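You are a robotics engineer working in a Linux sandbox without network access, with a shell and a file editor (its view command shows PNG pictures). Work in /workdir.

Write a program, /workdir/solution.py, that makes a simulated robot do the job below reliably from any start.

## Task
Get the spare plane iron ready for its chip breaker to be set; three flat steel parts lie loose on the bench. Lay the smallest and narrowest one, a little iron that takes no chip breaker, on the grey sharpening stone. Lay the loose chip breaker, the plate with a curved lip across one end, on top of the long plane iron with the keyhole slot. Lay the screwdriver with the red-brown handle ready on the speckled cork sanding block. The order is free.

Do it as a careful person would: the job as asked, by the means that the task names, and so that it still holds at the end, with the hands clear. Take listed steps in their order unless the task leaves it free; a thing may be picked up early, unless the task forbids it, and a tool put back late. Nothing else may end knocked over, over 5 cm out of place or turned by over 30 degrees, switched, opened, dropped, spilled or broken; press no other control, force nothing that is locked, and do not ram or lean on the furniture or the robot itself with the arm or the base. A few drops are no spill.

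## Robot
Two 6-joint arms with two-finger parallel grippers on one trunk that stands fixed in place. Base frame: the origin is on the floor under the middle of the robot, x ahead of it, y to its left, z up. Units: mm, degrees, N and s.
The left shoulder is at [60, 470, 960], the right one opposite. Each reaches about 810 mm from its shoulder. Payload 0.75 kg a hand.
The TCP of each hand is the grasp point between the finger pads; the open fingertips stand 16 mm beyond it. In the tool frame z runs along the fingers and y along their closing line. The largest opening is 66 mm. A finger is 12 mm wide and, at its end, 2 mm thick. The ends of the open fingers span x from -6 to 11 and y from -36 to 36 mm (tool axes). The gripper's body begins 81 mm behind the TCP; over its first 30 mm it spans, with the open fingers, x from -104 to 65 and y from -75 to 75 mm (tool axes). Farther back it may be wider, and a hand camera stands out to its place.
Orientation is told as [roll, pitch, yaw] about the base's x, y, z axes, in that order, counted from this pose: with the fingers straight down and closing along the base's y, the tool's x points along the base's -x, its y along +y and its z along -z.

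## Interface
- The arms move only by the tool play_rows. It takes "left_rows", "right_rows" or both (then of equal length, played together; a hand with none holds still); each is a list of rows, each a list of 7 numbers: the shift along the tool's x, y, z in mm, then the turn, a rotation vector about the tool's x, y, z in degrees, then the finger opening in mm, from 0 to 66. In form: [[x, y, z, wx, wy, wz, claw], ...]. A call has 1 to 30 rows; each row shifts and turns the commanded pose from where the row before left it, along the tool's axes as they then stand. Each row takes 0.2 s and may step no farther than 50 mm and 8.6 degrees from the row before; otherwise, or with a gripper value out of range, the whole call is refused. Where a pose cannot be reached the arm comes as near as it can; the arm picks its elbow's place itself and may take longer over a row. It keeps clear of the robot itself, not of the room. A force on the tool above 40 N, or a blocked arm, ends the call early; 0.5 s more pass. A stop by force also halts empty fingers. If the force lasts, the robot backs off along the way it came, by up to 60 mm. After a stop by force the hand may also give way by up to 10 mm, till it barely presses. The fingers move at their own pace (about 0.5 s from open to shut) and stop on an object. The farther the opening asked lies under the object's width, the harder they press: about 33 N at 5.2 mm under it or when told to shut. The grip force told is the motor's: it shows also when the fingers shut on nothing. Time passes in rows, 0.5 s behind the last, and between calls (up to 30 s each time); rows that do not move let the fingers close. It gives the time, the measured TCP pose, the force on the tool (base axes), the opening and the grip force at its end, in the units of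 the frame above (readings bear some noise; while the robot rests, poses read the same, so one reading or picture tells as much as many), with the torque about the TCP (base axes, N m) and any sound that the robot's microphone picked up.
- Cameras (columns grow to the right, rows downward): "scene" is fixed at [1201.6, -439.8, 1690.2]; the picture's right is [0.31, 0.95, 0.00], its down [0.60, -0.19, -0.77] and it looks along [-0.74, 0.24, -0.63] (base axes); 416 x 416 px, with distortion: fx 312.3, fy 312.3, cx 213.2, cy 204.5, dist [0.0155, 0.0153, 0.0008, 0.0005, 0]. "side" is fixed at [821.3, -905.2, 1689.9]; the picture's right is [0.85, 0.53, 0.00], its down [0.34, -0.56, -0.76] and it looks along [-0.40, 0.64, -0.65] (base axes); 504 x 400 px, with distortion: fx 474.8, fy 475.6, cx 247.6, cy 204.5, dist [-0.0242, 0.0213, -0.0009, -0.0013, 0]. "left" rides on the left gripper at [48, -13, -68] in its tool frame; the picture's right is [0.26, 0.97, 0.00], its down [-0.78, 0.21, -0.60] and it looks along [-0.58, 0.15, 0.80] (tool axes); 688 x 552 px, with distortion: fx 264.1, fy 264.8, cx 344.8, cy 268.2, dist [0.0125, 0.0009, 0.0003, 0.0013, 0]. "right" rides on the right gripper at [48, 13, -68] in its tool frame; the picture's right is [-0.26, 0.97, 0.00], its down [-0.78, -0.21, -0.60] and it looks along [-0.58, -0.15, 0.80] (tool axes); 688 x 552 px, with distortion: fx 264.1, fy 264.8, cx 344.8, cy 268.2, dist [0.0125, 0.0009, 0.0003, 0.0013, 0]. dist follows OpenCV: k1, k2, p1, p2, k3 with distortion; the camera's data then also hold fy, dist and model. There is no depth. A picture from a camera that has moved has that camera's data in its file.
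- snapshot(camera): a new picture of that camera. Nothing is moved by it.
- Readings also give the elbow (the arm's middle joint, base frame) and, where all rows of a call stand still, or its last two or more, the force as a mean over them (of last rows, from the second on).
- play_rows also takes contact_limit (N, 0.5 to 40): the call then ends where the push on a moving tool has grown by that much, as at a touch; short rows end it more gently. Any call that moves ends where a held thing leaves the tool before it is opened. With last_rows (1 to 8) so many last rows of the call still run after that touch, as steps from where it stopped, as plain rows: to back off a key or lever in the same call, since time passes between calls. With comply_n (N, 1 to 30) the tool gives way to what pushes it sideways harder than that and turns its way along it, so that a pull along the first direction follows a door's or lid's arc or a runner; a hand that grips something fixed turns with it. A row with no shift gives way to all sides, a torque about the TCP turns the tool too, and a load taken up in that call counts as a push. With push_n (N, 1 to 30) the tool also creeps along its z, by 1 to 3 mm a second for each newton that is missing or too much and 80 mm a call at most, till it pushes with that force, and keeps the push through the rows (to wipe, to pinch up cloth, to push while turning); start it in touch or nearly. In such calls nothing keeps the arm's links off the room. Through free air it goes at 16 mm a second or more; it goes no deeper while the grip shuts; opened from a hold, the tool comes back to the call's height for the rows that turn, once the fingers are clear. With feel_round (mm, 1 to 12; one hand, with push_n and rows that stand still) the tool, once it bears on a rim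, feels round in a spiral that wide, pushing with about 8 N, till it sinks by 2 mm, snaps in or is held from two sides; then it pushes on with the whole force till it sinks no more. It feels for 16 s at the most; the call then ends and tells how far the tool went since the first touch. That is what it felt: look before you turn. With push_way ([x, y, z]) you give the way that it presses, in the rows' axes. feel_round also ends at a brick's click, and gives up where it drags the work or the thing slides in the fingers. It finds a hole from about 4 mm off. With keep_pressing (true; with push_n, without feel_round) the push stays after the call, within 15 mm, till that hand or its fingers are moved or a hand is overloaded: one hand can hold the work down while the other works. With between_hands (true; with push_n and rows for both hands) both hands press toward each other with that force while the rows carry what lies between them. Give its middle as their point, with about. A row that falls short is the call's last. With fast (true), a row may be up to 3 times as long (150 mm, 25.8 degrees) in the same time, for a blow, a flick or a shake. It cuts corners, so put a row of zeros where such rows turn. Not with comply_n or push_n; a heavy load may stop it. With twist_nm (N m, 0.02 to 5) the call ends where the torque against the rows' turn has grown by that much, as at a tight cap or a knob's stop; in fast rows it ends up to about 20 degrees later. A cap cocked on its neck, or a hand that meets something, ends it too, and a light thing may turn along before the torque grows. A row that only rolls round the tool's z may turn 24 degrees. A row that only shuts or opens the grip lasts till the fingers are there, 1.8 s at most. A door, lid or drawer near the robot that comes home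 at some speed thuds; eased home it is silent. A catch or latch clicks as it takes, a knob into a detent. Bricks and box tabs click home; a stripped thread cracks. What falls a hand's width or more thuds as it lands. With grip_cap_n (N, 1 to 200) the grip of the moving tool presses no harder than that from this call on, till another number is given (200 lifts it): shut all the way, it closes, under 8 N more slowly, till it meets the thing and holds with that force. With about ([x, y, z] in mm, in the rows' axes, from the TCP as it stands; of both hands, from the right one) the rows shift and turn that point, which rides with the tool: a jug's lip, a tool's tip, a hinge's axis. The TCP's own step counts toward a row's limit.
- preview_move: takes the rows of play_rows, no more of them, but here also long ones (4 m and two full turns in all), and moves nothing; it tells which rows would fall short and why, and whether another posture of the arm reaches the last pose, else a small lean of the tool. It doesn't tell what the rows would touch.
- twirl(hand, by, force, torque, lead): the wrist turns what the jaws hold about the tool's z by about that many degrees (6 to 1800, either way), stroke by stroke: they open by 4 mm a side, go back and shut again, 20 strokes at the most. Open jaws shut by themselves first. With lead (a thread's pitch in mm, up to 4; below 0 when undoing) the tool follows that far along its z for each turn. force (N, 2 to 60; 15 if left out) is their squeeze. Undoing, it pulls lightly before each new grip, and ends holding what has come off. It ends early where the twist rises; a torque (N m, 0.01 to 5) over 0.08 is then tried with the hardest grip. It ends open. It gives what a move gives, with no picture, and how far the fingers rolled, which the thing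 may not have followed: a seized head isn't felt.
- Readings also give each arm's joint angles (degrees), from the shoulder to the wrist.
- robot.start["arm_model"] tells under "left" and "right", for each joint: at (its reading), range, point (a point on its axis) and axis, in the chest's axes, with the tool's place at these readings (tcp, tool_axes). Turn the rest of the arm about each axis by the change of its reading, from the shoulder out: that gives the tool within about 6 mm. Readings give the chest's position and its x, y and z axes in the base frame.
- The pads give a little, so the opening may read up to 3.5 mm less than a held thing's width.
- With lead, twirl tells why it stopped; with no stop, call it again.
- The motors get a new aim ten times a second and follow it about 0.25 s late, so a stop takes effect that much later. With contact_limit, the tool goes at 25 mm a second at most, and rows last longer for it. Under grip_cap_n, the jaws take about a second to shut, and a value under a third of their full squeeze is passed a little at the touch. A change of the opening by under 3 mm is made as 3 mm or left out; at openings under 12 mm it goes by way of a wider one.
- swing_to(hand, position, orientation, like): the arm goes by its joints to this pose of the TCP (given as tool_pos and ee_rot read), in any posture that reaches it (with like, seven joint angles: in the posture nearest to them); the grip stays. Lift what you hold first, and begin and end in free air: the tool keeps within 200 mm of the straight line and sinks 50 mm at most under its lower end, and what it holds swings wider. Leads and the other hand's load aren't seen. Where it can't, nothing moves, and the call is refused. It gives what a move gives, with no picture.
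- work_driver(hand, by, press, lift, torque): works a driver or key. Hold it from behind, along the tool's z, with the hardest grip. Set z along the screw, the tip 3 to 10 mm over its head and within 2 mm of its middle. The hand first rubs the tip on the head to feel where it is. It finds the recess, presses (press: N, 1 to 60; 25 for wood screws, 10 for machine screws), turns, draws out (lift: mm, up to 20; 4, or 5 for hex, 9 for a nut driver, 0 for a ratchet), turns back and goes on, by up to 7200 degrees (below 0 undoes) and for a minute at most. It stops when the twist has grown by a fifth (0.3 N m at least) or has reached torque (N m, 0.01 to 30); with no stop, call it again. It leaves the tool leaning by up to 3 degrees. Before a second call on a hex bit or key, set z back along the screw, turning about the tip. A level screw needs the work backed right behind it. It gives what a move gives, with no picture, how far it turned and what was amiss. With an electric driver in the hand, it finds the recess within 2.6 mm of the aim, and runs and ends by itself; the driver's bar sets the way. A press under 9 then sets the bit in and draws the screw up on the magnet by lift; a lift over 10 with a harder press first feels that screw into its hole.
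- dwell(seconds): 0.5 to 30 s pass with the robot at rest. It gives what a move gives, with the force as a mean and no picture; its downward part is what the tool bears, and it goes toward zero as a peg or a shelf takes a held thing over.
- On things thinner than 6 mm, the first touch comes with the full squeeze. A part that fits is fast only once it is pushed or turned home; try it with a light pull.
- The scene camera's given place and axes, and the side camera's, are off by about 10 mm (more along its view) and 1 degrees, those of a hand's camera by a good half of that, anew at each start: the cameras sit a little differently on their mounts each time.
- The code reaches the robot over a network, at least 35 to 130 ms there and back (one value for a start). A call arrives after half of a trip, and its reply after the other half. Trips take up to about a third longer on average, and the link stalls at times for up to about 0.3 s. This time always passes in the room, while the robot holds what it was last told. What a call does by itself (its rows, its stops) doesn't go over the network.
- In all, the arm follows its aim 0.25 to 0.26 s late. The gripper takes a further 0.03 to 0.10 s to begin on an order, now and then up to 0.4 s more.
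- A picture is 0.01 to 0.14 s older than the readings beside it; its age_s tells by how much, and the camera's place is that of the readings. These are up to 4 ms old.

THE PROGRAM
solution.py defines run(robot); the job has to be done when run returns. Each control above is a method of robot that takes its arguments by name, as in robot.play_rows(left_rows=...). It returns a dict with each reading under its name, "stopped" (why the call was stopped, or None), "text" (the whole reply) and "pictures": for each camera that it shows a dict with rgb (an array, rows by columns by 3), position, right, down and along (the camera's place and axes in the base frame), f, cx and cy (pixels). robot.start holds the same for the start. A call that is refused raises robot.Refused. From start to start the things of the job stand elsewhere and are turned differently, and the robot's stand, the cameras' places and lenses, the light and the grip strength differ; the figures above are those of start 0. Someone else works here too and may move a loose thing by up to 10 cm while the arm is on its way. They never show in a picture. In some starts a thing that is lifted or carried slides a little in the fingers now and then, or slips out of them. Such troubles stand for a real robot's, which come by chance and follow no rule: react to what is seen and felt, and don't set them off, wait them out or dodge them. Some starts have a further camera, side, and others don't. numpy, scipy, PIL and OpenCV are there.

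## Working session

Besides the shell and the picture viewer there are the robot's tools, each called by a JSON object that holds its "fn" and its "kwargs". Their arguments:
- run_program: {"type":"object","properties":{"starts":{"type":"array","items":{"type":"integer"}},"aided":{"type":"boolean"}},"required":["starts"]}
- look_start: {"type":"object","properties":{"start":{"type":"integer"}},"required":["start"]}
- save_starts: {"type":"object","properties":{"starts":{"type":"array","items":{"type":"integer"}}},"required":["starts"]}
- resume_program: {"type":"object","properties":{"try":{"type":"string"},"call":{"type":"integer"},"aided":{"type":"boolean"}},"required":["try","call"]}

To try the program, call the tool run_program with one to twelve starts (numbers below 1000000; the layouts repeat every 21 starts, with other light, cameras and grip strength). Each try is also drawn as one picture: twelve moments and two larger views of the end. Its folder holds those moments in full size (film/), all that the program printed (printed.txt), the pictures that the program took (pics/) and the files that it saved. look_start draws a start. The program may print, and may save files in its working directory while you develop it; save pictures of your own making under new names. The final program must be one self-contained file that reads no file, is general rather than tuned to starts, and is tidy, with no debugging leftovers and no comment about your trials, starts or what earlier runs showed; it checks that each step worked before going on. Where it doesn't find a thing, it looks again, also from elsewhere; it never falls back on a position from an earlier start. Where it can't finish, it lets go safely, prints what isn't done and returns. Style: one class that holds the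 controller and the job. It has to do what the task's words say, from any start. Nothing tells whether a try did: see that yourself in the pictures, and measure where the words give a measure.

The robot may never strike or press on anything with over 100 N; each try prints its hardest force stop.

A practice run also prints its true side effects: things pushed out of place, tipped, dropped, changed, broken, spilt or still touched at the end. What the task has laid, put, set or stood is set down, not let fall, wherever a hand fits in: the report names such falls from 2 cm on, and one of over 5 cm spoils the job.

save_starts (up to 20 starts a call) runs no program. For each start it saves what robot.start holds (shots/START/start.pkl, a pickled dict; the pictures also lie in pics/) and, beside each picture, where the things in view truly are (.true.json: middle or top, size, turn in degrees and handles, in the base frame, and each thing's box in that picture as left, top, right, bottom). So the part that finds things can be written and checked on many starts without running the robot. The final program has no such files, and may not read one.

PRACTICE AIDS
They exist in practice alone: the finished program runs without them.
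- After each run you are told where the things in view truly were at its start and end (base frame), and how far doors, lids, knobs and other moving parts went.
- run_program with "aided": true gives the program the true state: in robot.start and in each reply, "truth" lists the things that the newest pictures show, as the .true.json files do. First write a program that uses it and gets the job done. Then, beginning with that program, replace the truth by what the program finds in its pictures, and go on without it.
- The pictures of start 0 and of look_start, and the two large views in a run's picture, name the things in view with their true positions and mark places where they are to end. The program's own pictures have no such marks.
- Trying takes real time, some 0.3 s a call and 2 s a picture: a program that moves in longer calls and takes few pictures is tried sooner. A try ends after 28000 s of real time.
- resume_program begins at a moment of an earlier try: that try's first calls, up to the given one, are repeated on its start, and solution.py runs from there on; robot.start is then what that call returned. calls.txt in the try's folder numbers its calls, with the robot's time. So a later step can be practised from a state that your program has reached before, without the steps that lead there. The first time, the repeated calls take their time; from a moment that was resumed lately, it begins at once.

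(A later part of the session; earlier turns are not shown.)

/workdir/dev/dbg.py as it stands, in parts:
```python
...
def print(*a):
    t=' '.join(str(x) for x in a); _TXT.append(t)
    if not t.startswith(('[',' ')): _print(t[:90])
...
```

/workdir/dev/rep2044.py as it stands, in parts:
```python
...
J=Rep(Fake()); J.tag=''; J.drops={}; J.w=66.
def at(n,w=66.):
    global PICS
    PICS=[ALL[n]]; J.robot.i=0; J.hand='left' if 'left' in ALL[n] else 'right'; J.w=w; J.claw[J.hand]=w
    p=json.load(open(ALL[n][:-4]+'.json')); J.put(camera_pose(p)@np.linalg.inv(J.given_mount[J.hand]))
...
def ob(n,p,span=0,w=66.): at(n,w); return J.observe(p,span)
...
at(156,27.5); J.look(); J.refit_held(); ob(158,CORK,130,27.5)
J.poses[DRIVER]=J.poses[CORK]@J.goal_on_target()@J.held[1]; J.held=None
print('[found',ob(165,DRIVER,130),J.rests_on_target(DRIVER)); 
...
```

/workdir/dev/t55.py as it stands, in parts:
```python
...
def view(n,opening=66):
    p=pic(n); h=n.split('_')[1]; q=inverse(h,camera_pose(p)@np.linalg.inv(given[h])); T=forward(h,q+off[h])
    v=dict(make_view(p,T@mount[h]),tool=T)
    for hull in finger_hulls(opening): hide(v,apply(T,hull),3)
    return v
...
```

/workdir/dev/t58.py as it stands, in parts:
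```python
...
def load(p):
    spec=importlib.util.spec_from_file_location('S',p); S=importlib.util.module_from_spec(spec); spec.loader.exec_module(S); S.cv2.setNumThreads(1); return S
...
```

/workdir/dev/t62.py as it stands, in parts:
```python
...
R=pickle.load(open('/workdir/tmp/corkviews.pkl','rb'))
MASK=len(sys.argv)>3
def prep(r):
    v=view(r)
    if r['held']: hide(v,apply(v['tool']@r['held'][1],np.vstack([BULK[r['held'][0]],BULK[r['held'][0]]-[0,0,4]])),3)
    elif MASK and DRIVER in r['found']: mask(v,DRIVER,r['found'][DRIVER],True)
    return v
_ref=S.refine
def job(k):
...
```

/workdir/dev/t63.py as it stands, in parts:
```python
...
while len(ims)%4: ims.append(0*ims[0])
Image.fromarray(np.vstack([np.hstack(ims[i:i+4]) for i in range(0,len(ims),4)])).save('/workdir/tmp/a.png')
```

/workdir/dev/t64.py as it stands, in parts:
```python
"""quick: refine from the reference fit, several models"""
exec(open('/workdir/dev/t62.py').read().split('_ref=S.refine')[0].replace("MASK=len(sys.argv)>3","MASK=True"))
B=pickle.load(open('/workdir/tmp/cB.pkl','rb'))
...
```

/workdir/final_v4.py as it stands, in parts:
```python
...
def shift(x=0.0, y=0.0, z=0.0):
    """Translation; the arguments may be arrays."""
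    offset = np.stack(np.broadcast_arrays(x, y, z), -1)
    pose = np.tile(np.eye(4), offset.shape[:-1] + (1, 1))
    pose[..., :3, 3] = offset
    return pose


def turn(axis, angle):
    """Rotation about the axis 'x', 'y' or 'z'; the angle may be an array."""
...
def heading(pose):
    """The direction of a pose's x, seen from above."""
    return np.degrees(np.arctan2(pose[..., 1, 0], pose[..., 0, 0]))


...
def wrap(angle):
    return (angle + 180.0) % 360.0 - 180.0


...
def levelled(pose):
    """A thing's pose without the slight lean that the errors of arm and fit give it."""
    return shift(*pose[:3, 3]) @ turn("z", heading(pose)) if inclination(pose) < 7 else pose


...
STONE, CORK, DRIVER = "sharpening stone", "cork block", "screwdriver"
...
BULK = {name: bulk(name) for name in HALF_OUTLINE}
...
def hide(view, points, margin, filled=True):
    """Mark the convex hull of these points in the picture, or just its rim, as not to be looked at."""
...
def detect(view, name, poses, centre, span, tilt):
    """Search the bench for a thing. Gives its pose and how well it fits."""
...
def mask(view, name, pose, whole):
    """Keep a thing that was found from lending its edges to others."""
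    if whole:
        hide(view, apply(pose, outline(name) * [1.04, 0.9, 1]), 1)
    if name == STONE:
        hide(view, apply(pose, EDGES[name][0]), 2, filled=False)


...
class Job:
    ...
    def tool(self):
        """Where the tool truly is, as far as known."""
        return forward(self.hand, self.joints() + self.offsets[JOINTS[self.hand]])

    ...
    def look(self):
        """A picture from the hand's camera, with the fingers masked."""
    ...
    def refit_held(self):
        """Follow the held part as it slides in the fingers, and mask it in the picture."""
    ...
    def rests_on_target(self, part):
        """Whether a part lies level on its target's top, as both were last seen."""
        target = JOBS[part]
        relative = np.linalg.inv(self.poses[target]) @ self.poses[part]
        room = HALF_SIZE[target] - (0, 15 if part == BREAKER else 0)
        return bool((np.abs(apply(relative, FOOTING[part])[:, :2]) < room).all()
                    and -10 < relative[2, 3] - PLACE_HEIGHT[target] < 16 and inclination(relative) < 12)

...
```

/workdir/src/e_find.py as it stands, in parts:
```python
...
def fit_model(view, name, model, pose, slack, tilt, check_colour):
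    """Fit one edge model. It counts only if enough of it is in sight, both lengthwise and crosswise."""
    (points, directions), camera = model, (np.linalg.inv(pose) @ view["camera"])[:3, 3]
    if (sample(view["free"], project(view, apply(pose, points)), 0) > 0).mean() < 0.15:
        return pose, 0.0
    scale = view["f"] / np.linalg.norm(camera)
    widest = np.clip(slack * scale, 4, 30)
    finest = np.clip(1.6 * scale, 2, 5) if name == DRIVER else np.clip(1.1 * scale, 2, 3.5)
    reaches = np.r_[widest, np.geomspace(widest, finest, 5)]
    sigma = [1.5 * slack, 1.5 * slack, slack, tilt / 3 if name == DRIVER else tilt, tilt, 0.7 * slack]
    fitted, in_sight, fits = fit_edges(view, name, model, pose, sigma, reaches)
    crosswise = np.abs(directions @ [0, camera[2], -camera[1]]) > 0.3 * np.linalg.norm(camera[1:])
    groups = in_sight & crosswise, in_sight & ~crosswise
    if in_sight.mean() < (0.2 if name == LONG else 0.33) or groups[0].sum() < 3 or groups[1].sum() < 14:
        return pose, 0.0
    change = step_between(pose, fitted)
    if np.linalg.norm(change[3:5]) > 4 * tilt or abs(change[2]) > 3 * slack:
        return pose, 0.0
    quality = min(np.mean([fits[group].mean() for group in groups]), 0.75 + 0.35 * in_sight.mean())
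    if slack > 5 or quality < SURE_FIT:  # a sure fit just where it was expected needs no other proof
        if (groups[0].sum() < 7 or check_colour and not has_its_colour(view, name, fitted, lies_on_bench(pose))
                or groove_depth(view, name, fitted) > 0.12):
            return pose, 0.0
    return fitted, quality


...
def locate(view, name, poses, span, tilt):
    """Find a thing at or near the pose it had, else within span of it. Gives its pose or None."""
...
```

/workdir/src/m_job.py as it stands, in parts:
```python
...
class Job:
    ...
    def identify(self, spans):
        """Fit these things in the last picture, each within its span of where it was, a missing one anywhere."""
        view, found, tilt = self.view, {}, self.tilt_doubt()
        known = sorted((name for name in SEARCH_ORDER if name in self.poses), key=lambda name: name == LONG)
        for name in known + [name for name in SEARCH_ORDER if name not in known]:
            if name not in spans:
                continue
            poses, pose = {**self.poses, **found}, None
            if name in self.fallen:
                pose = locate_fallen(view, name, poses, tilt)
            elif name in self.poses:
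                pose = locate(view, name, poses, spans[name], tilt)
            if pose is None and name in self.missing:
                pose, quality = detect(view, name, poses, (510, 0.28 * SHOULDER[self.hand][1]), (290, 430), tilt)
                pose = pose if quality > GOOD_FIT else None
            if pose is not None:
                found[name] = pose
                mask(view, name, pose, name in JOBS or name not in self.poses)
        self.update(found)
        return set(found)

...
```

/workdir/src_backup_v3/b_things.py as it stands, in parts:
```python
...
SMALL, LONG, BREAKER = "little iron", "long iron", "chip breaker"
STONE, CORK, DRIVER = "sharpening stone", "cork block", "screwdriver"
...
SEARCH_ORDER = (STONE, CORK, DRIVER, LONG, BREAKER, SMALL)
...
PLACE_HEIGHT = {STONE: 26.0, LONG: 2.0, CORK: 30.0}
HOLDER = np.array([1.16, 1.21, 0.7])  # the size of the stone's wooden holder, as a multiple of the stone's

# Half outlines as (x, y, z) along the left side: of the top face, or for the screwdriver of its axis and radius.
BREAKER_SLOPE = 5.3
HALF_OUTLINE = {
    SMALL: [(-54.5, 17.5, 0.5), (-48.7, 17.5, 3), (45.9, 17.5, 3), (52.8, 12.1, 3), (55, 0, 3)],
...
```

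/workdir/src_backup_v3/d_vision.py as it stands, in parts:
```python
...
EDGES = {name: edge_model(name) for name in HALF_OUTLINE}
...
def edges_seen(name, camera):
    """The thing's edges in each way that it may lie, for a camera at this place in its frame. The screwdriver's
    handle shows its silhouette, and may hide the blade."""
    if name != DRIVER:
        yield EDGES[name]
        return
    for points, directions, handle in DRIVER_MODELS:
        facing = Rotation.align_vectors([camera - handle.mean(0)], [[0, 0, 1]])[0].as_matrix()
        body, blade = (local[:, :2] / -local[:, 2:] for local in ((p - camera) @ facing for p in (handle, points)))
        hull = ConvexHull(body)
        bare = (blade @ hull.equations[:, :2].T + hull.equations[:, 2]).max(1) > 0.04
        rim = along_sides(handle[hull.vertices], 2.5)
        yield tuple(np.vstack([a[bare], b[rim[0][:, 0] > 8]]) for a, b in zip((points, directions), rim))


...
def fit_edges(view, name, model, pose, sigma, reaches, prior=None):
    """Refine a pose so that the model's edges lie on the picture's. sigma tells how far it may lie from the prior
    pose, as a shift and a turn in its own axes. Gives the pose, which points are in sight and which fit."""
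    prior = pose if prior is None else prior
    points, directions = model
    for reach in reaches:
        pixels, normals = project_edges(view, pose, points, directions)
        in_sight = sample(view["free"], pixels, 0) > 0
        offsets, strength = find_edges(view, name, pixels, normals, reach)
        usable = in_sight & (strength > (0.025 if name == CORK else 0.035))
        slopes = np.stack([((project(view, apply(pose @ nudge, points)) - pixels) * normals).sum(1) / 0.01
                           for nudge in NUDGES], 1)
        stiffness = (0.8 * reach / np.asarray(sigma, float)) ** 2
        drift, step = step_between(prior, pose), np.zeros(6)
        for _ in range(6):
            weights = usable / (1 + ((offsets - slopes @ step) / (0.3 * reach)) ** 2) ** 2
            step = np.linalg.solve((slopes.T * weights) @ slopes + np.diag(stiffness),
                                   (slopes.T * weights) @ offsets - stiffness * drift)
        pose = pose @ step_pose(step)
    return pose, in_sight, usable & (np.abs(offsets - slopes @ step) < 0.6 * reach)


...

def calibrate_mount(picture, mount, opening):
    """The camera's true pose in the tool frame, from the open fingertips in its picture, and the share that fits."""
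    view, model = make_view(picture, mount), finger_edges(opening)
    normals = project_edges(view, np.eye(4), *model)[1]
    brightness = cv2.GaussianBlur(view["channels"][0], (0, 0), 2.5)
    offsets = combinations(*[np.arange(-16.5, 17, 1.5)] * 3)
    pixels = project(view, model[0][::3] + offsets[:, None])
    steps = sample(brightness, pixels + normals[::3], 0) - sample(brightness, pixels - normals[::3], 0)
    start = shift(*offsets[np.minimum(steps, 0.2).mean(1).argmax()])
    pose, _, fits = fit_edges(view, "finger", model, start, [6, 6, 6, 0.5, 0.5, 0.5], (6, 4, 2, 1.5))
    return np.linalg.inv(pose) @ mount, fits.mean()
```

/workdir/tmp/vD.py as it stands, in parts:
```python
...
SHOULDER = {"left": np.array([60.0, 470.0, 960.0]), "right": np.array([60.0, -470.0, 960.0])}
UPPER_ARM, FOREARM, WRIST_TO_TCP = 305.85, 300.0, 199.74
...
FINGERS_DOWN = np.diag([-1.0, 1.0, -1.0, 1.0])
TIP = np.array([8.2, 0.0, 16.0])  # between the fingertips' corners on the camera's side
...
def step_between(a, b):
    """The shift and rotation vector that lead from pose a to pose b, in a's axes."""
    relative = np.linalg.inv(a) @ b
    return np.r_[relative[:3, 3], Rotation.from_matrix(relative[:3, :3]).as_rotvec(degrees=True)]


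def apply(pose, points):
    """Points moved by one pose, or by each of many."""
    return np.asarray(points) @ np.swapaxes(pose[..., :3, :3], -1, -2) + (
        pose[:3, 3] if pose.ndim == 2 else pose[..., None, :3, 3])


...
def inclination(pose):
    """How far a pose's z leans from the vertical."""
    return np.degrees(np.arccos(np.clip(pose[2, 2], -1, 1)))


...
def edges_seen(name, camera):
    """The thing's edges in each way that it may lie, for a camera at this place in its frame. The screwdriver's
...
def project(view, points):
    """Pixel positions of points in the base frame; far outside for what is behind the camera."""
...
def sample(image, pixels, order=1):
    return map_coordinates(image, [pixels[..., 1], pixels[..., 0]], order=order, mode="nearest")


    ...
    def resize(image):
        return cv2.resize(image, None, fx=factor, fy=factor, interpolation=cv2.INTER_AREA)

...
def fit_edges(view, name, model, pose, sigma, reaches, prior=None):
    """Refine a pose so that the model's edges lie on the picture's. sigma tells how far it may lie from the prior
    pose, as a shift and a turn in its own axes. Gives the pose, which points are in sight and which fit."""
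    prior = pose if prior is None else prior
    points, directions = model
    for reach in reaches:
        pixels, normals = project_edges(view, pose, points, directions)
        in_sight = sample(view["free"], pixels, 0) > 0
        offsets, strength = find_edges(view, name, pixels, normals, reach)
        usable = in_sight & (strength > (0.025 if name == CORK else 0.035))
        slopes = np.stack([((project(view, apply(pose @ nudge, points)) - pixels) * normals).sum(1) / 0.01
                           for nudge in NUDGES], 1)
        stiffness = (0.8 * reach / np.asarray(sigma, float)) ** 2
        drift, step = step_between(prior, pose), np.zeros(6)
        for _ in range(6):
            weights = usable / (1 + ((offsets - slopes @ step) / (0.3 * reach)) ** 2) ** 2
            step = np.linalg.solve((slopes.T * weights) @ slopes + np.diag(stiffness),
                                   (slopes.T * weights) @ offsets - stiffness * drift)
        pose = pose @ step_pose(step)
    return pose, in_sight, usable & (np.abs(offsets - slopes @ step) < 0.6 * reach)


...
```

```bash
cd /workdir && python dev/mkvar.py tmp/vF.py 0.65 0.2 0 1 && sed -i 's/(foot - 1.0 \* (outward - \[0, 0, 1\]))/(foot + [0, 0, 4])/' tmp/vF.py && python dev/mkvar.py tmp/vG.py 0.5 0.2 0 1 && sed -i 's/(foot - 1.0 \* (outward - \[0, 0, 1\]))/(foot + [0, 0, 4])/' tmp/vG.py;  for v in F G; do python dev/t62.py tmp/v$v.py tmp/c$v.pkl m; done
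cat > dev/t65.py <<'E'
# error of aim fits against the verdict view that follows
import pickle,numpy as np,sys
R=pickle.load(open('/workdir/tmp/corkviews.pkl','rb')); O={v:pickle.load(open(f'/workdir/tmp/c{v}.pkl','rb')) for v in sys.argv[1]}
ref={}
for k,r in enumerate(R[:-1]):
    n=R[k+1]
    if r['kind']=='aim' and n['kind']=='on' and n['src']==r['src'] and n['i']==r['i']+1:
        ps=[p[:2,3] for v in O for p,_ in O[v][k+1] or [] if p is not None]
        if len(ps)>3: ref[k]=np.median(ps,0)
for v in O:
    for sel,t in(([0],'as was'),([1,2],'perturbed')):
        e=np.array([np.linalg.norm(O[v][k][j][0][:2,3]-ref[k]) if O[v][k] and O[v][k][j][0] is not None else np.nan for k in ref for j in sel])
        print(v,t,len(e),'lost',int(np.isnan(e).sum()),'med %.1f p90 %.1f'%(np.nanmedian(e),np.nanpercentile(e,90)),'>10',int((e>10).sum()),'>15',int((e>15).sum()),end=' | ')
    print()
E
python dev/t65.py ABDEFG
```

```text
first 102 found [102] q med 1.00 p10 0.94 spread>5,10,16: [0, 0, 0] off med 1.4 >10: 2 >15: 1
aim 156 found [116  89  97] q med 0.94 p10 0.85 spread>5,10,16: [36, 29, 8] off med 4.0 >10: 17 >15: 8
on 163 found [157 136 140] q med 0.93 p10 0.82 spread>5,10,16: [16, 10, 3] off med 3.1 >10: 20 >15: 6
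first 102 found [101] q med 1.00 p10 0.92 spread>5,10,16: [0, 0, 0] off med 1.4 >10: 2 >15: 1
aim 156 found [117  99  99] q med 0.95 p10 0.88 spread>5,10,16: [32, 24, 6] off med 3.8 >10: 15 >15: 9
on 163 found [160 143 145] q med 0.94 p10 0.81 spread>5,10,16: [22, 14, 3] off med 3.1 >10: 19 >15: 8
A as was 47 lost 1 med 3.2 p90 8.9 >10 4 >15 2 | A perturbed 94 lost 21 med 3.7 p90 13.3 >10 16 >15 4 | 
B as was 47 lost 0 med 2.9 p90 10.1 >10 5 >15 0 | B perturbed 94 lost 14 med 3.0 p90 12.9 >10 16 >15 3 | 
D as was 47 lost 1 med 2.5 p90 7.7 >10 2 >15 0 | D perturbed 94 lost 22 med 2.9 p90 10.2 >10 9 >15 1 | 
E as was 47 lost 0 med 2.5 p90 7.9 >10 4 >15 0 | E perturbed 94 lost 11 med 3.0 p90 12.9 >10 18 >15 3 | 
F as was 47 lost 1 med 2.0 p90 6.9 >10 1 >15 0 | F perturbed 94 lost 17 med 2.0 p90 11.7 >10 9 >15 2 | 
G as was 47 lost 1 med 1.8 p90 6.2 >10 0 >15 0 | G perturbed 94 lost 11 med 1.9 p90 11.6 >10 10 >15 4 | 
```

```bash
cd /workdir && cp -r src src_backup_v4 && python - <<'E'
p='src/d_vision.py'; s=open(p).read()
s=s.replace('''    """The thing's edges in each way that it may lie, for a camera at this place in its frame. The screwdriver's
    handle shows its silhouette, and may hide the blade."""
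    if name != DRIVER:
        yield EDGES[name]
        return
''','''    """The thing's edges in each way that it may lie, for a camera at this place in its frame. The cork shows the
    foot of its near sides too. The screwdriver's handle shows its silhouette, and may hide the blade."""
    if name != DRIVER:
        points, directions = EDGES[name]
        foot = points * [1, 1, 0] + [0, 0, CORK_ROUNDING]
        near = ((camera - foot) * np.cross(directions, [0, 0, 1])).sum(1) > 0.2 * np.linalg.norm(camera)
        near &= name == CORK
        yield np.vstack([points, foot[near]]), np.vstack([directions, directions[near]])
        return
''')
s=s.replace('''def calibrate_mount(''','''def zoomed_out(view, zoom):
    """The view as a camera with fewer pixels would give it."""
    *channels, free = (cv2.resize(image, None, fx=zoom, fy=zoom, interpolation=cv2.INTER_AREA)
                       for image in (*view["channels"], view["free"]))
    return dict(view, f=zoom * view["f"], fy=zoom * view["fy"],
                cx=zoom * (view["cx"] + 0.5) - 0.5, cy=zoom * (view["cy"] + 0.5) - 0.5,
                channels=[cv2.GaussianBlur(channel, (0, 0), 0.7) for channel in channels],
                free=cv2.erode(free, np.ones((3, 3), np.uint8), borderValue=0))


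def calibrate_mount(''')
open(p,'w').write(s)
p='src/b_things.py'; s=open(p).read()
s=s.replace('''BREAKER_SLOPE = 5.3
''','''BREAKER_SLOPE = 5.3
''').replace('''as a multiple of the stone's
''','''as a multiple of the stone's
CORK_ROUNDING = 4.0  # the radius of the cork block's edges
''')
open(p,'w').write(s)
p='src/e_find.py'; s=open(p).read()
s=s.replace('''    scale = view["f"] / np.linalg.norm(camera)
    widest''','''    speckled = name == CORK and np.linalg.norm(camera) < view["f"]  # close by, its speckles would pass for edges
    edge_view = zoomed_out(view, 0.5 * np.linalg.norm(camera) / view["f"]) if speckled else view
    scale = edge_view["f"] / np.linalg.norm(camera)
    widest''').replace("fitted, in_sight, fits = fit_edges(view, name,","fitted, in_sight, fits = fit_edges(edge_view, name,")
open(p,'w').write(s)
p='src/m_job.py'; s=open(p).read()
s=s.replace('''        known = sorted((name for name in SEARCH_ORDER if name in self.poses), key=lambda name: name == LONG)
''','''        known = sorted((name for name in SEARCH_ORDER if name in self.poses), key=lambda name: name in (LONG, CORK))
''')
open(p,'w').write(s)
E
cat src/[a-z]_*.py > cand_v5.py
cat > dev/t66.py <<'E'
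"""moved cork: expected pose far off"""
exec(open('/workdir/dev/t62.py').read().split('_ref=S.refine')[0].replace("MASK=len(sys.argv)>3","MASK=True"))
G=pickle.load(open('/workdir/tmp/cG.pkl','rb'))
D=[(35,0),(-35,0),(0,28),(0,-28),(60,40),(-55,-45)]
K=[k for k,r in enumerate(R) if r['kind']=='aim' and G[k] and G[k][0][1]>0.88 and G[k][0][0] is not None][::2]
def job(k):
    r=R[k]; v=prep(r); ref=levelled(G[k][0][0]); o=[]
    for d in D:
        P=dict(r['before']); P[CORK]=shift(*ref[:2,3],r['before'][CORK][2,3])@turn('z',heading(ref))@shift(*d); p=locate(v,CORK,P,130,r['tilt'])
        o.append(np.nan if p is None else np.linalg.norm(p[:2,3]-ref[:2,3]))
    return o
with Pool(2) as p: e=np.array(p.map(job,K,2))
print(len(K),'right',(e<12).sum(0),'12-20',((e>=12)&(e<20)).sum(0),'wrong',(e>=20).sum(0),'lost',np.isnan(e).sum(0))
E
python dev/t62.py cand_v5.py tmp/cH.pkl m; python dev/t65.py AGH; python dev/t66.py final_v4.py;  python dev/t66.py cand_v5.py
```

```text
first 102 found [102] q med 1.00 p10 0.94 spread>5,10,16: [0, 0, 0] off med 1.4 >10: 2 >15: 1
aim 156 found [115  97  98] q med 0.95 p10 0.89 spread>5,10,16: [32, 24, 6] off med 3.8 >10: 15 >15: 9
on 163 found [155 141 143] q med 0.95 p10 0.82 spread>5,10,16: [20, 13, 3] off med 3.2 >10: 16 >15: 7
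A as was 47 lost 1 med 3.8 p90 9.2 >10 4 >15 2 | A perturbed 94 lost 21 med 4.4 p90 13.9 >10 14 >15 4 | 
G as was 47 lost 1 med 2.1 p90 5.9 >10 0 >15 0 | G perturbed 94 lost 11 med 2.3 p90 11.8 >10 10 >15 4 | 
H as was 47 lost 1 med 2.1 p90 5.9 >10 0 >15 0 | H perturbed 94 lost 11 med 2.3 p90 11.8 >10 10 >15 4 | 
52 right [31 27 31 32 32 31] 12-20 [2 1 0 1 1 0] wrong [0 2 1 0 0 0] lost [19 22 20 19 19 21]
52 right [44 46 40 44 40 43] 12-20 [1 0 0 0 0 1] wrong [1 2 2 1 0 1] lost [ 6  4 10  7 12  7]
```

```bash
cd /workdir && cat > dev/t67.py <<'E'
exec(open('/workdir/dev/t66.py').read().split('def job')[0])
from PIL import Image
_ref=S.refine
def job(k):
    r=R[k]; v=prep(r); ref=levelled(G[k][0][0]); o=[]
    for d in D:
        Q={}
        def rf(*a,**k):
            o=_ref(*a,**k); Q[id(o[0])]=o; return o
        S.refine=rf
        P=dict(r['before']); P[CORK]=shift(*ref[:2,3],r['before'][CORK][2,3])@turn('z',heading(ref))@shift(*d); p=locate(v,CORK,P,130,r['tilt'])
        if p is not None and np.linalg.norm(p[:2,3]-ref[:2,3])>16: o.append((k,d,p,Q[id(p)][1],step_between(ref,p)))
    return o
with Pool(2) as p: W=sum(p.map(job,K,2),[])
ims=[]
for k,d,p,q,st in W:
    print(k,d,'%.2f'%q,st); r=R[k]; v=prep(r)
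    px=project(v,apply(p,next(iter(edges_seen(CORK,(np.linalg.inv(p)@v['camera'])[:3,3])))[0])); c=np.clip(px,0,688).mean(0); h=max(np.ptp(np.clip(px,0,688),axis=0).max()/2+45,70); s=200/h
    M=np.array([[s,0,200-s*c[0]],[0,s,200-s*c[1]]]); im=cv2.warpAffine(v['rgb'],M,(400,400),flags=cv2.INTER_CUBIC)
    for (x,y),a in zip(px*s+M[:,2],sample(v['free'],px,0)>0): cv2.circle(im,(int(x+.5),int(y+.5)),1,(0,255,0) if a else (90,90,90),-1)
    cv2.putText(im,'%d %.2f'%(k,q),(5,20),0,0.6,(255,255,0),2); ims.append(im)
ims=ims[:8]
while len(ims)%4: ims.append(0*ims[0])
if ims: Image.fromarray(np.vstack([np.hstack(ims[i:i+4]) for i in range(0,len(ims),4)])).save('/workdir/tmp/a.png')
E
python dev/t67.py cand_v5.py
```

```text
13 (35, 0) 0.78 [20. -0. -0.  1. -0. -0.]
13 (-35, 0) 0.81 [-61.  -0.  -1.   0.  -1.   0.]
17 (0, 28) 0.79 [-26.  26.  -1.  -4.  -1.  90.]
328 (-35, 0) 0.83 [ 19.  25.  -9.  -1.   0. -91.]
328 (0, 28) 0.83 [ 18. -16. -10.  -1.  -0. -90.]
328 (0, -28) 0.82 [ 19.  25.  -9.  -1.   0. -91.]
328 (-55, -45) 0.82 [ 19.  25.  -9.  -1.   0. -91.]
356 (-55, -45) 0.83 [ -7.  17. -20.   0.  -1.  -1.]
```

View /workdir/tmp/a.png

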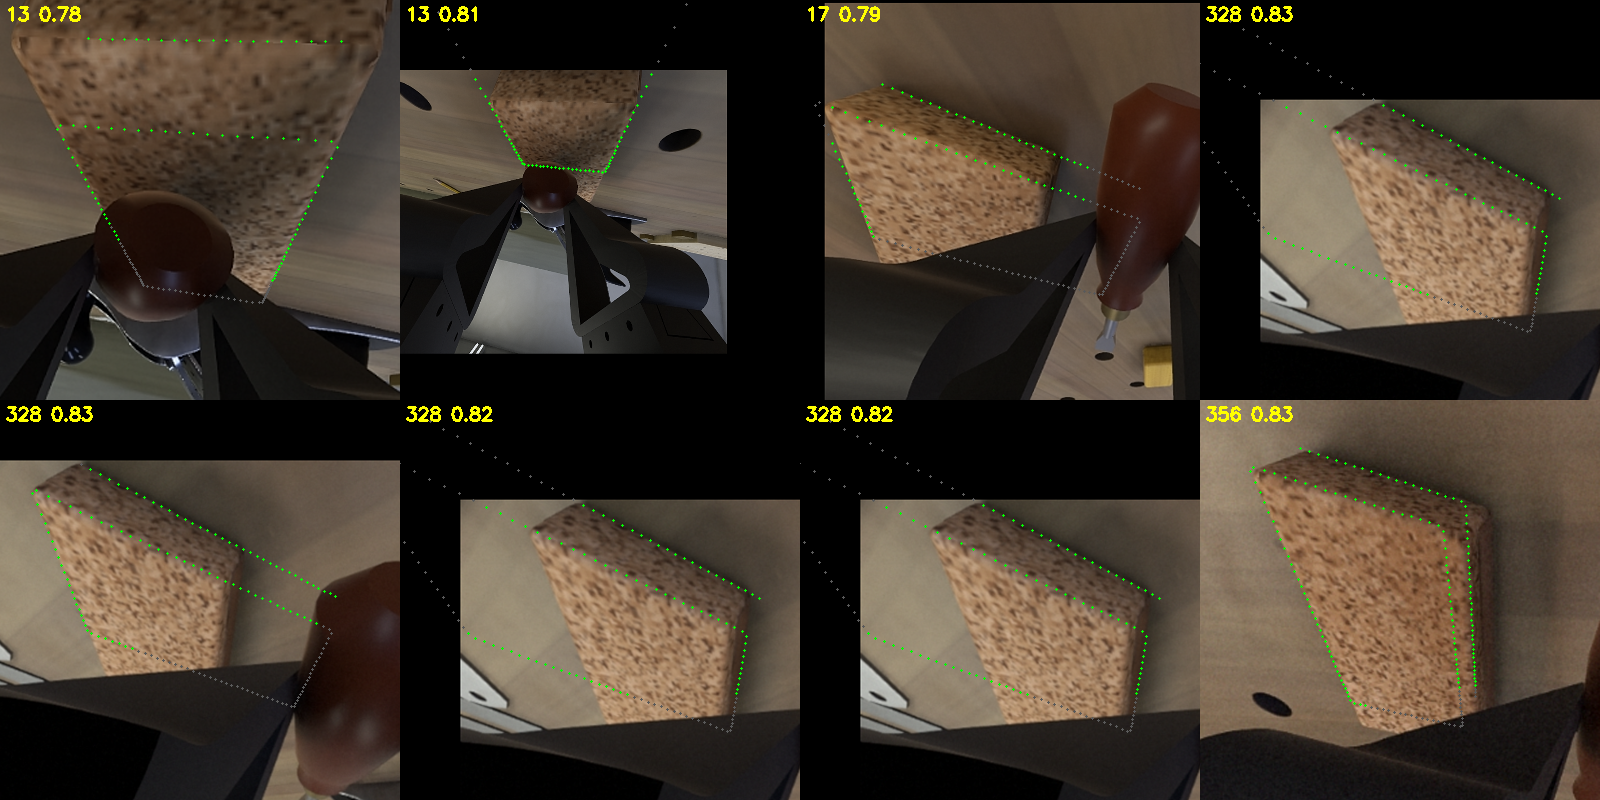

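```bash
cd /workdir && sed 's/(0.025 if name == CORK else 0.035)/0.035/' cand_v5.py > tmp/vI.py;  sed 's/(0.025 if name == CORK else 0.035)/(0.05 if name == CORK else 0.035)/' cand_v5.py > tmp/vJ.py; for v in I J; do python dev/t62.py tmp/v$v.py tmp/c$v.pkl m; python dev/t66.py tmp/v$v.py; done; python dev/t65.py AHIJ
```

```text
first 102 found [102] q med 0.99 p10 0.93 spread>5,10,16: [0, 0, 0] off med 1.4 >10: 2 >15: 1
aim 156 found [114  95  96] q med 0.95 p10 0.87 spread>5,10,16: [25, 16, 2] off med 3.8 >10: 14 >15: 9
on 163 found [152 140 140] q med 0.92 p10 0.78 spread>5,10,16: [19, 13, 4] off med 3.1 >10: 14 >15: 5
52 right [42 42 39 41 39 40] 12-20 [1 0 0 0 0 1] wrong [0 4 2 2 0 2] lost [ 9  6 11  9 13  9]
first 102 found [100] q med 0.93 p10 0.88 spread>5,10,16: [0, 0, 0] off med 1.4 >10: 2 >15: 1
aim 156 found [113  92  97] q med 0.93 p10 0.86 spread>5,10,16: [14, 10, 1] off med 3.7 >10: 14 >15: 9
on 163 found [142 106 117] q med 0.86 p10 0.73 spread>5,10,16: [11, 6, 1] off med 3.1 >10: 12 >15: 2
52 right [40 41 37 40 38 39] 12-20 [1 1 0 0 0 1] wrong [0 2 1 2 0 2] lost [11  8 14 10 14 10]
A as was 47 lost 1 med 3.9 p90 9.2 >10 4 >15 2 | A perturbed 94 lost 21 med 4.6 p90 14.0 >10 16 >15 5 | 
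H as was 47 lost 1 med 2.1 p90 5.9 >10 1 >15 0 | H perturbed 94 lost 11 med 2.2 p90 11.8 >10 12 >15 4 | 
I as was 47 lost 1 med 2.1 p90 5.9 >10 1 >15 0 | I perturbed 94 lost 14 med 2.1 p90 7.1 >10 6 >15 0 | 
J as was 47 lost 1 med 2.1 p90 5.9 >10 1 >15 0 | J perturbed 94 lost 14 med 2.1 p90 7.1 >10 6 >15 0 | 
```

```bash
cd /workdir && sed -i 's/(strength > (0.025 if name == CORK else 0.035))/(strength > 0.035)/' src/d_vision.py && cat src/[a-z]_*.py > cand_v5.py && python - <<'E'
s=open('dev/rep2044.py').read()
s=s[:s.index("J.poses[DRIVER]=J.poses[CORK]@")]+'''
def lay(n):
    J.poses[DRIVER]=J.poses[CORK]@shift(-22,0,30) if abs(wrap(heading(J.poses[CORK])-130))<90 else J.poses[CORK]@turn('z',180)@shift(-22,0,30); J.held=None; verdict(n)
def verdict(n):
    f=ob(n,DRIVER,130); rel=np.linalg.inv(J.poses[CORK])@J.poses[DRIVER]; print('[VERDICT',n,J.rests_on_target(DRIVER),CORK in f,DRIVER in f,rel[:3,3],'%.0f'%heading(rel))
def grip(ns,h):
    for n in ns: ob(n,DRIVER,0,48)
    it=np.linalg.inv(J.tool())@J.poses[DRIVER]; J.held=DRIVER,shift(y=-it[1,3])@it; J.sightings.pop(DRIVER,None); at(h,27.5); J.look(); J.refit_held()
lay(165); verdict(197); grip((200,202,205),207)
for n in (209,211,213): ob(n,CORK,130,27.5)
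lay(220); verdict(222); grip((228,235,241,248,250),252); ob(254,CORK,130,27.5)
lay(261); verdict(265); grip((272,279,285,291,293),295)
for n in (298,300,302): ob(n,CORK,130,27.5)
lay(309); verdict(314); verdict(318); verdict(322)
for n in (330,336,338,344): ob(n,DRIVER,0,48)
verdict(354)
pickle.dump(dict(views=_LOG),open('/workdir/tmp/rep2.pkl','wb')); open('/workdir/tmp/rep.txt','w').write('\\n'.join(_TXT)+'\\n')
'''
open('dev/rep2044b.py','w').write(s)
E
for v in final_v4.py cand_v5.py; do echo == $v; python dev/rep2044b.py $v; python - <<'E'
import re
n=None;row={}
for l in open('/workdir/tmp/rep.txt'):
    m=re.match(r'\[ *(\d+) .*see',l)
    if m: n=int(m[1])
    if l.startswith('[VERD'): print('   ',re.sub(' +',' ',l.strip()))
    elif n and n>=158 and n in(158,209,211,213,254,298,300,302) and 'cork' in l: print(n,re.sub(' +',' ',l.split(' d ')[0].strip()))
E
done
```

```text
== final_v4.py
158 (cork bloc q0.64)
    [VERDICT 165 False True True [ 8.5 -7.6 30.9] 10
    [VERDICT 197 False True True [ 9.2 -7.3 32.1] 10
209 cork bloc q0.80 at [564.6 105.3 878.9 126.1]
211 cork bloc q0.78 at [563.6 108.2 879.9 125.3]
213 cork bloc q0.86 at [562.2 108.5 880.4 126. ]
    [VERDICT 220 True True True [-10.9 20.4 29.9] 12
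    [VERDICT 222 True False True [-10.7 20.4 30.2] 12
254 cork bloc q0.75 at [561.5 107.6 880.5 125.4]
    [VERDICT 261 True False True [-5.4 20.5 30. ] 10
    [VERDICT 265 True False True [-5. 20.6 30.4] 10
298 cork bloc q0.77 at [559.9 107.9 881.4 124.9]
300 cork bloc q0.84 at [560.7 107.6 881.2 125.5]
302 cork bloc q0.78 at [562.9 105.8 877.8 125.2]
    [VERDICT 309 True True True [-5.4 17.4 27.2] 15
    [VERDICT 314 True False True [-3.3 17.8 31.5] 15
    [VERDICT 318 True False True [-3.3 18.1 31.4] 15
    [VERDICT 322 True False True [-3.3 18.1 31.4] 15
    [VERDICT 354 True False True [-2.7 11. 29.1] 15
== cand_v5.py
158 cork bloc q0.88 at [562.8 105.2 877.7 125.6]
    [VERDICT 165 False True True [ 7.6 -7.6 31. ] 10
    [VERDICT 197 False True True [ 8.3 -7.2 32.2] 10
209 cork bloc q0.93 at [563.9 106.1 879.5 125.8]
211 cork bloc q0.89 at [562.6 107.5 880.7 125.2]
213 cork bloc q0.92 at [561.3 107.2 881.4 125.3]
    [VERDICT 220 False True True [-9.8 20.7 31. ] 12
    [VERDICT 222 False True True [-9.8 21. 31.3] 12
254 cork bloc q0.88 at [560.9 107.2 880.7 125. ]
    [VERDICT 261 True True True [-4.1 21.5 31.7] 11
    [VERDICT 265 False True True [-4.1 21.8 32.4] 11
298 cork bloc q0.90 at [560.3 108. 880.5 124.5]
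300 cork bloc q0.84 at [559.9 111.7 879.3 125.4]
302 cork bloc q0.91 at [562. 106.7 879.4 125.1]
    [VERDICT 309 False True True [-3.8 18.4 29.5] 15
    [VERDICT 314 False True True [-1.6 19.2 32.9] 15
    [VERDICT 318 False True True [-2. 18.9 32.5] 15
    [VERDICT 322 False True True [-2.6 18.4 31.6] 15
    [VERDICT 354 True True True [-1. 11.8 30.8] 15
```

```bash
cd /workdir && python - <<'E'
import pickle,sys
sys.dont_write_bytecode=True
exec(open('cand_v5.py').read())
np.set_printoptions(precision=0,suppress=True,linewidth=200)
for r in pickle.load(open('tmp/rep2.pkl','rb'))['views']:
    if r['n']>=158:
        T=r['view']['tool']; P={**r['before'],**r['found']}; w=T[:3,3]-WRIST_TO_TCP*T[:3,2]-SHOULDER['left']
        d=P[DRIVER] if not r['held'] else T@r['held2'][1]
        print(r['n'],'H' if r['held'] else ' ','q',r['q_read'],'reach %.0f'%np.linalg.norm(w),'tilt %.0f'%inclination(T@FINGERS_DOWN),'tip',apply(T,TIP),'tip in driver',apply(np.linalg.inv(d)@T,TIP))
E
```

```text
158 H q [-24.  49.  40.  -7.  74.  26.] reach 570 tilt 19 tip [587. 207. 963.] tip in driver [27. -0.  8.]
165   q [-33.  41.  49.  -4.  70.  13.] reach 551 tilt 20 tip [528. 154. 987.] tip in driver [50.  0. 79.]
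197   q [-32.  44.  46.  -4.  71.  15.] reach 558 tilt 20 tip [545. 159. 978.] tip in driver [ 41. -17.  68.]
200   q [-34.  46.  46.  -3.  68.  13.] reach 558 tilt 20 tip [542. 139. 956.] tip in driver [29.  0. 45.]
202   q [-34.  47.  51.  -3.  63.  13.] reach 548 tilt 20 tip [542. 140. 930.] tip in driver [30. -0. 18.]
205   q [-34.  47.  53.  -3.  61.  13.] reach 544 tilt 20 tip [542. 140. 918.] tip in driver [30. -1.  6.]
207 H q [-34.  47.  53.  -4.  61.  14.] reach 543 tilt 21 tip [543. 140. 917.] tip in driver [31. -0.  5.]
209 H q [-29.  45.  47.  -3.  70.  15.] reach 556 tilt 19 tip [561. 184. 962.] tip in driver [30. -0.  5.]
211 H q [-42.  47.  47.   1.  67.   1.] reach 556 tilt 19 tip [501.  83. 944.] tip in driver [31. -1.  5.]
213 H q [-48.  47.  44.   3.  71.  -6.] reach 563 tilt 19 tip [460.  42. 962.] tip in driver [31. -1.  5.]
220   q [-37.  42.  47.  -1.  72.   8.] reach 556 tilt 20 tip [512. 124. 992.] tip in driver [53.  0. 83.]
222   q [-38.  42.  49.  -0.  70.   7.] reach 552 tilt 20 tip [511. 123. 985.] tip in driver [53.  1. 75.]
228   q [-38.  51.  39.  -0.  71.   7.] reach 571 tilt 20 tip [538. 104. 954.] tip in driver [19. -3. 42.]
235   q [-38.  51.  44.  -0.  66.   7.] reach 563 tilt 20 tip [537. 105. 931.] tip in driver [21. -2. 19.]
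241   q [-37.  50.  44.  -0.  66.   7.] reach 562 tilt 20 tip [538. 106. 931.] tip in driver [21. -5. 18.]
248   q [-38.  50.  44.  -0.  66.   7.] reach 562 tilt 20 tip [537. 104. 930.] tip in driver [20. -3. 18.]
250   q [-38.  51.  46.  -0.  63.   7.] reach 558 tilt 20 tip [537. 104. 916.] tip in driver [21. -3.  3.]
252 H q [-38.  51.  46.  -0.  63.   7.] reach 557 tilt 20 tip [537. 105. 915.] tip in driver [20. -1.  3.]
254 H q [-46.  46.  49.   2.  67.   0.] reach 553 tilt 19 tip [471.  61. 947.] tip in driver [21. -1.  3.]
261   q [-37.  44.  44.  -1.  72.   9.] reach 562 tilt 20 tip [518. 120. 990.] tip in driver [39.  1. 80.]
265   q [-37.  44.  46.  -1.  71.   9.] reach 558 tilt 20 tip [519. 121. 983.] tip in driver [40. -1. 73.]
272   q [-37.  54.  31.  -0.  80.   8.] reach 584 tilt 16 tip [535. 110. 957.] tip in driver [20. -5. 45.]
279   q [-37.  54.  37.  -0.  74.   9.] reach 575 tilt 16 tip [537. 112. 929.] tip in driver [20. -5. 16.]
285   q [-37.  54.  36.  -0.  74.   8.] reach 576 tilt 16 tip [537. 112. 931.] tip in driver [19. -6. 18.]
291   q [-37.  54.  37.  -0.  74.   8.] reach 575 tilt 16 tip [539. 115. 930.] tip in driver [19. -6. 18.]
293   q [-37.  54.  40.   1.  72.   6.] reach 570 tilt 15 tip [537. 115. 914.] tip in driver [21. -3.  2.]
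295 H q [-37.  54.  40.   1.  71.   5.] reach 570 tilt 15 tip [538. 114. 914.] tip in driver [21. -1.  2.]
298 H q [-45.  43.  53.   1.  69.   3.] reach 543 tilt 16 tip [458.  79. 944.] tip in driver [21. -0.  2.]
300 H q [-39.  52.  37.  -1.  76.  10.] reach 574 tilt 16 tip [518.  98. 946.] tip in driver [21. -1.  2.]
302 H q [-25.  49.  39.  -4.  78.  24.] reach 571 tilt 16 tip [579. 219. 964.] tip in driver [21. -0.  2.]
309   q [-36.  31.  49.   2.  78.   1.] reach 551 tilt 22 tip [ 487.  162. 1073.] tip in driver [ 88.  -3. 170.]
314   q [-37.  43.  48.   0.  69.   5.] reach 555 tilt 21 tip [521. 127. 981.] tip in driver [41.  1. 70.]
318   q [-37.  51.  31.   1.  88.   4.] reach 585 tilt 11 tip [514. 132. 985.] tip in driver [49.  2. 75.]
322   q [-37.  52.  29.   1.  89.   5.] reach 587 tilt 11 tip [515. 130. 987.] tip in driver [47.  3. 76.]
330   q [-36.  60.  21.   1.  88.   5.] reach 596 tilt 11 tip [539. 122. 952.] tip in driver [24. -6. 40.]
336   q [-37.  60.  20.   1.  90.   5.] reach 597 tilt 10 tip [537. 120. 952.] tip in driver [25. -4. 39.]
338   q [-36.  61.  18.   1.  91.   5.] reach 599 tilt 11 tip [540. 122. 956.] tip in driver [24. -7. 44.]
344   q [-37.  61.  21.   1.  87.   6.] reach 596 tilt 11 tip [542. 118. 937.] tip in driver [19. -5. 25.]
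354   q [-36.  31.  69.  -2.  50.   7.] reach 501 tilt 31 tip [507. 140. 983.] tip in driver [62.  6. 74.]
```

```bash
cd /workdir && cat > dev/t68.py <<'E'
exec(open('/workdir/dev/t51.py').read().split('def job')[0])
L=[r for r in pickle.load(open('/workdir/tmp/rep2.pkl','rb'))['views'] if r['n'] in(158,209,211,213,254,298,300,302)]
def job(r):
    v=view(r); h=r['held2']; hide(v,apply(v['tool']@h[1],np.vstack([BULK[h[0]],BULK[h[0]]-[0,0,4]])),3); ref=levelled(r['found'][CORK]); o=[]
    for d in((0,0,0),(15,0,0),(-15,0,0),(0,10,0),(0,-10,0),(0,20,0),(0,-20,0),(0,20,8),(-20,20,0)):
        P=dict(r['before']); P[CORK]=ref@shift(*d); p=locate(v,CORK,P,130,r['tilt']); o.append('    -   ' if p is None else '%4.0f%4.0f'%tuple(step_between(ref,p)[:2]))
    return '%d '%r['n']+'|'.join(o)
with Pool(2) as p: print('\n'.join(p.map(job,L)))
E
for v in final_v4.py cand_v5.py; do echo $v; python dev/t68.py $v; done
```

```text
final_v4.py
158     -   |  21 -11|    -   |    -   |    -   |    -   |    -   |    -   |    -   
209   13   0|  14  -0|  13   0|  -0  -0|  -1   0|    -   |    -   |    -   |    -   
211    0  -1|    -   |   0  -1|   2   8|   0  -1|    -   |   0  -2|   2   9|    -   
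213    1  -1|   2   0|   1  -2|   1  -2|   1  -1|   1  16|   0  -2|   1  19|   1  -2
254    0   0|    -   |    -   |   0   0|   0   0|    -   |    -   |   1   3|    -   
298    0   0|    -   |    -   |   3  14|   0  -1|   3  13|    -   |   4  15|    -   
300    0   0|    -   |  -4   0|   1   3|  -0  -3|    -   |    -   |   1   7|    -   
302   -1   0|  16   0|    -   |  -1   0|    -   |    -   |    -   |    -   |    -   
cand_v5.py
158    0  -0|   0  -0|   0  -0|  -0   0|   0  -0|   0  -0|   0  -0|   0  -0|   0  -1
209   -1   1|   1  -1|  -1   1|   1  -1|  -0   0|  -5   5|    -   |    -   |    -   
211    0   0|   4   1|   0   0|   0   1|   0   1|   4   0|  -2 -14|   1   9|   4   0
213   -0   0|   2   0|   2   0|  -0   0|  -0   0|  -0   0|   0  -0|  -0   1|  -0  -0
254    0   0|   4   0|   0   0|  -0   0|  -0  -0|   0   0|   0  -0|   2  16|   4   0
298    0   0|   0   0|  -1  -0|   0   1|   0   0|   0  -0|  -0  -0|   2  14|   0   1
300   -0   0|  -0   0|  -4   0|   0   3|   0   1|  -0  -0|  -0   0|  -0  -0|   0   0
302   -0   0|  -0   0|  -0   0|  -0   0|  -0   0|  -0   1|  -0   0|  -0   0|  -0   0
```

```bash
cd /workdir && cat > dev/t69.py <<'E'
exec(open('/workdir/dev/t62.py').read().split('_ref=S.refine')[0].replace("MASK=len(sys.argv)>3","MASK=True"))
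def job(k):
    r=R[k]; v=prep(r); P={**r['before'],**r['found']}
    for n,p in r['found'].items():
        if n==STONE: mask(v,n,p,True)
    b=BULK[CORK]; hide(v,apply(P[CORK],np.vstack([b*[1.15,1.2,1],b*[1.15,1.2,0]])),3)
    Pb={n:p for n,p in r['before'].items() if n!=CORK}
    p,q=detect(v,CORK,Pb,(510,0.28*SHOULDER[r['hand']][1]),(290,430),r['tilt']); return k,r['kind'],round(float(q),2),None if p is None else p[:3,3].round()
K=[k for k,r in enumerate(R) if CORK in r['found'] and (r['kind']=='first' or k%2)]
with Pool(2) as p: o=p.map(job,K,2)
print(len(K),[x for x in o if x[2]>0.68])
E
for v in final_v4.py cand_v5.py; do python dev/t69.py $v; done; python - <<'E'
import pickle,numpy as np
R=pickle.load(open('/workdir/tmp/corkviews.pkl','rb'))
for v in 'AI':
    O=pickle.load(open(f'/workdir/tmp/c{v}.pkl','rb')); E=[]
    for k,r in enumerate(R):
        if r['kind']!='first': continue
        later=[O[j][0][0] for j,x in enumerate(R) if x['src']==r['src'] and x['kind']=='on' and O[j] and O[j][0][0] is not None]
        if later: E.append([np.linalg.norm(later[0][:2,3]-O[k][0][0][:2,3]),abs(O[k][0][0][2,3]-880)])
    E=np.array(E); print(v,len(E),np.median(E,0).round(1),np.percentile(E,90,0).round(1))
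E
```

```text
194 [(1, 'first', 0.85, array([600., 389., 875.])), (50, 'first', 0.87, array([594., 391., 877.])), (87, 'first', 0.87, array([592., 377., 873.])), (114, 'first', 0.7, array([618., 446., 877.])), (129, 'first', 0.78, array([592., 424., 877.])), (132, 'first', 0.79, array([598., 393., 871.])), (140, 'first', 0.88, array([593., 390., 878.])), (235, 'first', 0.78, array([596., 391., 873.])), (249, 'first', 0.84, array([602., 390., 874.])), (256, 'first', 0.86, array([644., 440., 873.])), (277, 'first', 0.84, array([601., 391., 874.])), (300, 'first', 0.86, array([639., 436., 877.])), (317, 'first', 0.89, array([643., 440., 872.])), (333, 'first', 0.84, array([601., 391., 874.])), (338, 'first', 0.88, array([643., 440., 873.])), (363, 'first', 0.76, array([599., 388., 879.])), (447, 'first', 0.9, array([608., 381., 876.])), (462, 'first', 0.78, array([591., 424., 877.])), (465, 'first', 0.83, array([639., 435., 876.])), (467, 'first', 0.87, array([603., 340., 873.])), (476, 'first', 0.89, array([609., 380., 874.]))]
194 [(1, 'first', 0.69, array([604., 389., 876.]))]
A 75 [14.1  2.3] [30.9  5.6]
I 77 [14.9  3.4] [28.8  6.8]
```

```bash
cd /workdir && python - <<'E'
p='src/m_job.py'; s=open(p).read()
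s=s.replace('''        """Fit these things in the last picture, each within its span of where it was, a missing one anywhere."""
''','''        """Fit these things in the last picture, each within its span of where it was, a missing one anywhere.
        The long iron and the cork come after the parts that may hide their edges."""
''')
open(p,'w').write(s)
E
cat src/[a-z]_*.py > cand_v5.py; diff final_v4.py cand_v5.py; awk 'length>120' cand_v5.py | wc -l; dev/build.sh 9
```

```text
211a212
> CORK_ROUNDING = 4.0  # the radius of the cork block's edges
572,573c573,574
<     """The thing's edges in each way that it may lie, for a camera at this place in its frame. The screwdriver's
<     handle shows its silhouette, and may hide the blade."""
---
>     """The thing's edges in each way that it may lie, for a camera at this place in its frame. The cork shows the
>     foot of its near sides too. The screwdriver's handle shows its silhouette, and may hide the blade."""
575c576,580
<         yield EDGES[name]
---
>         points, directions = EDGES[name]
>         foot = points * [1, 1, 0] + [0, 0, CORK_ROUNDING]
>         near = ((camera - foot) * np.cross(directions, [0, 0, 1])).sum(1) > 0.2 * np.linalg.norm(camera)
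>         near &= name == CORK
>         yield np.vstack([points, foot[near]]), np.vstack([directions, directions[near]])
686c691
<         usable = in_sight & (strength > (0.025 if name == CORK else 0.035))
---
>         usable = in_sight & (strength > 0.035)
714a720,729
> def zoomed_out(view, zoom):
>     """The view as a camera with fewer pixels would give it."""
>     *channels, free = (cv2.resize(image, None, fx=zoom, fy=zoom, interpolation=cv2.INTER_AREA)
>                        for image in (*view["channels"], view["free"]))
>     return dict(view, f=zoom * view["f"], fy=zoom * view["fy"],
>                 cx=zoom * (view["cx"] + 0.5) - 0.5, cy=zoom * (view["cy"] + 0.5) - 0.5,
>                 channels=[cv2.GaussianBlur(channel, (0, 0), 0.7) for channel in channels],
>                 free=cv2.erode(free, np.ones((3, 3), np.uint8), borderValue=0))
> 
> 
785c800,802
<     scale = view["f"] / np.linalg.norm(camera)
---
>     speckled = name == CORK and np.linalg.norm(camera) < view["f"]  # close by, its speckles would pass for edges
>     edge_view = zoomed_out(view, 0.5 * np.linalg.norm(camera) / view["f"]) if speckled else view
>     scale = edge_view["f"] / np.linalg.norm(camera)
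790c807
<     fitted, in_sight, fits = fit_edges(view, name, model, pose, sigma, reaches)
---
>     fitted, in_sight, fits = fit_edges(edge_view, name, model, pose, sigma, reaches)
1119c1136,1137
<         """Fit these things in the last picture, each within its span of where it was, a missing one anywhere."""
---
>         """Fit these things in the last picture, each within its span of where it was, a missing one anywhere.
>         The long iron and the cork come after the parts that may hide their edges."""
1121c1139
<         known = sorted((name for name in SEARCH_ORDER if name in self.poses), key=lambda name: name == LONG)
---
>         known = sorted((name for name in SEARCH_ORDER if name in self.poses), key=lambda name: name in (LONG, CORK))
0
1629 solution.py
```

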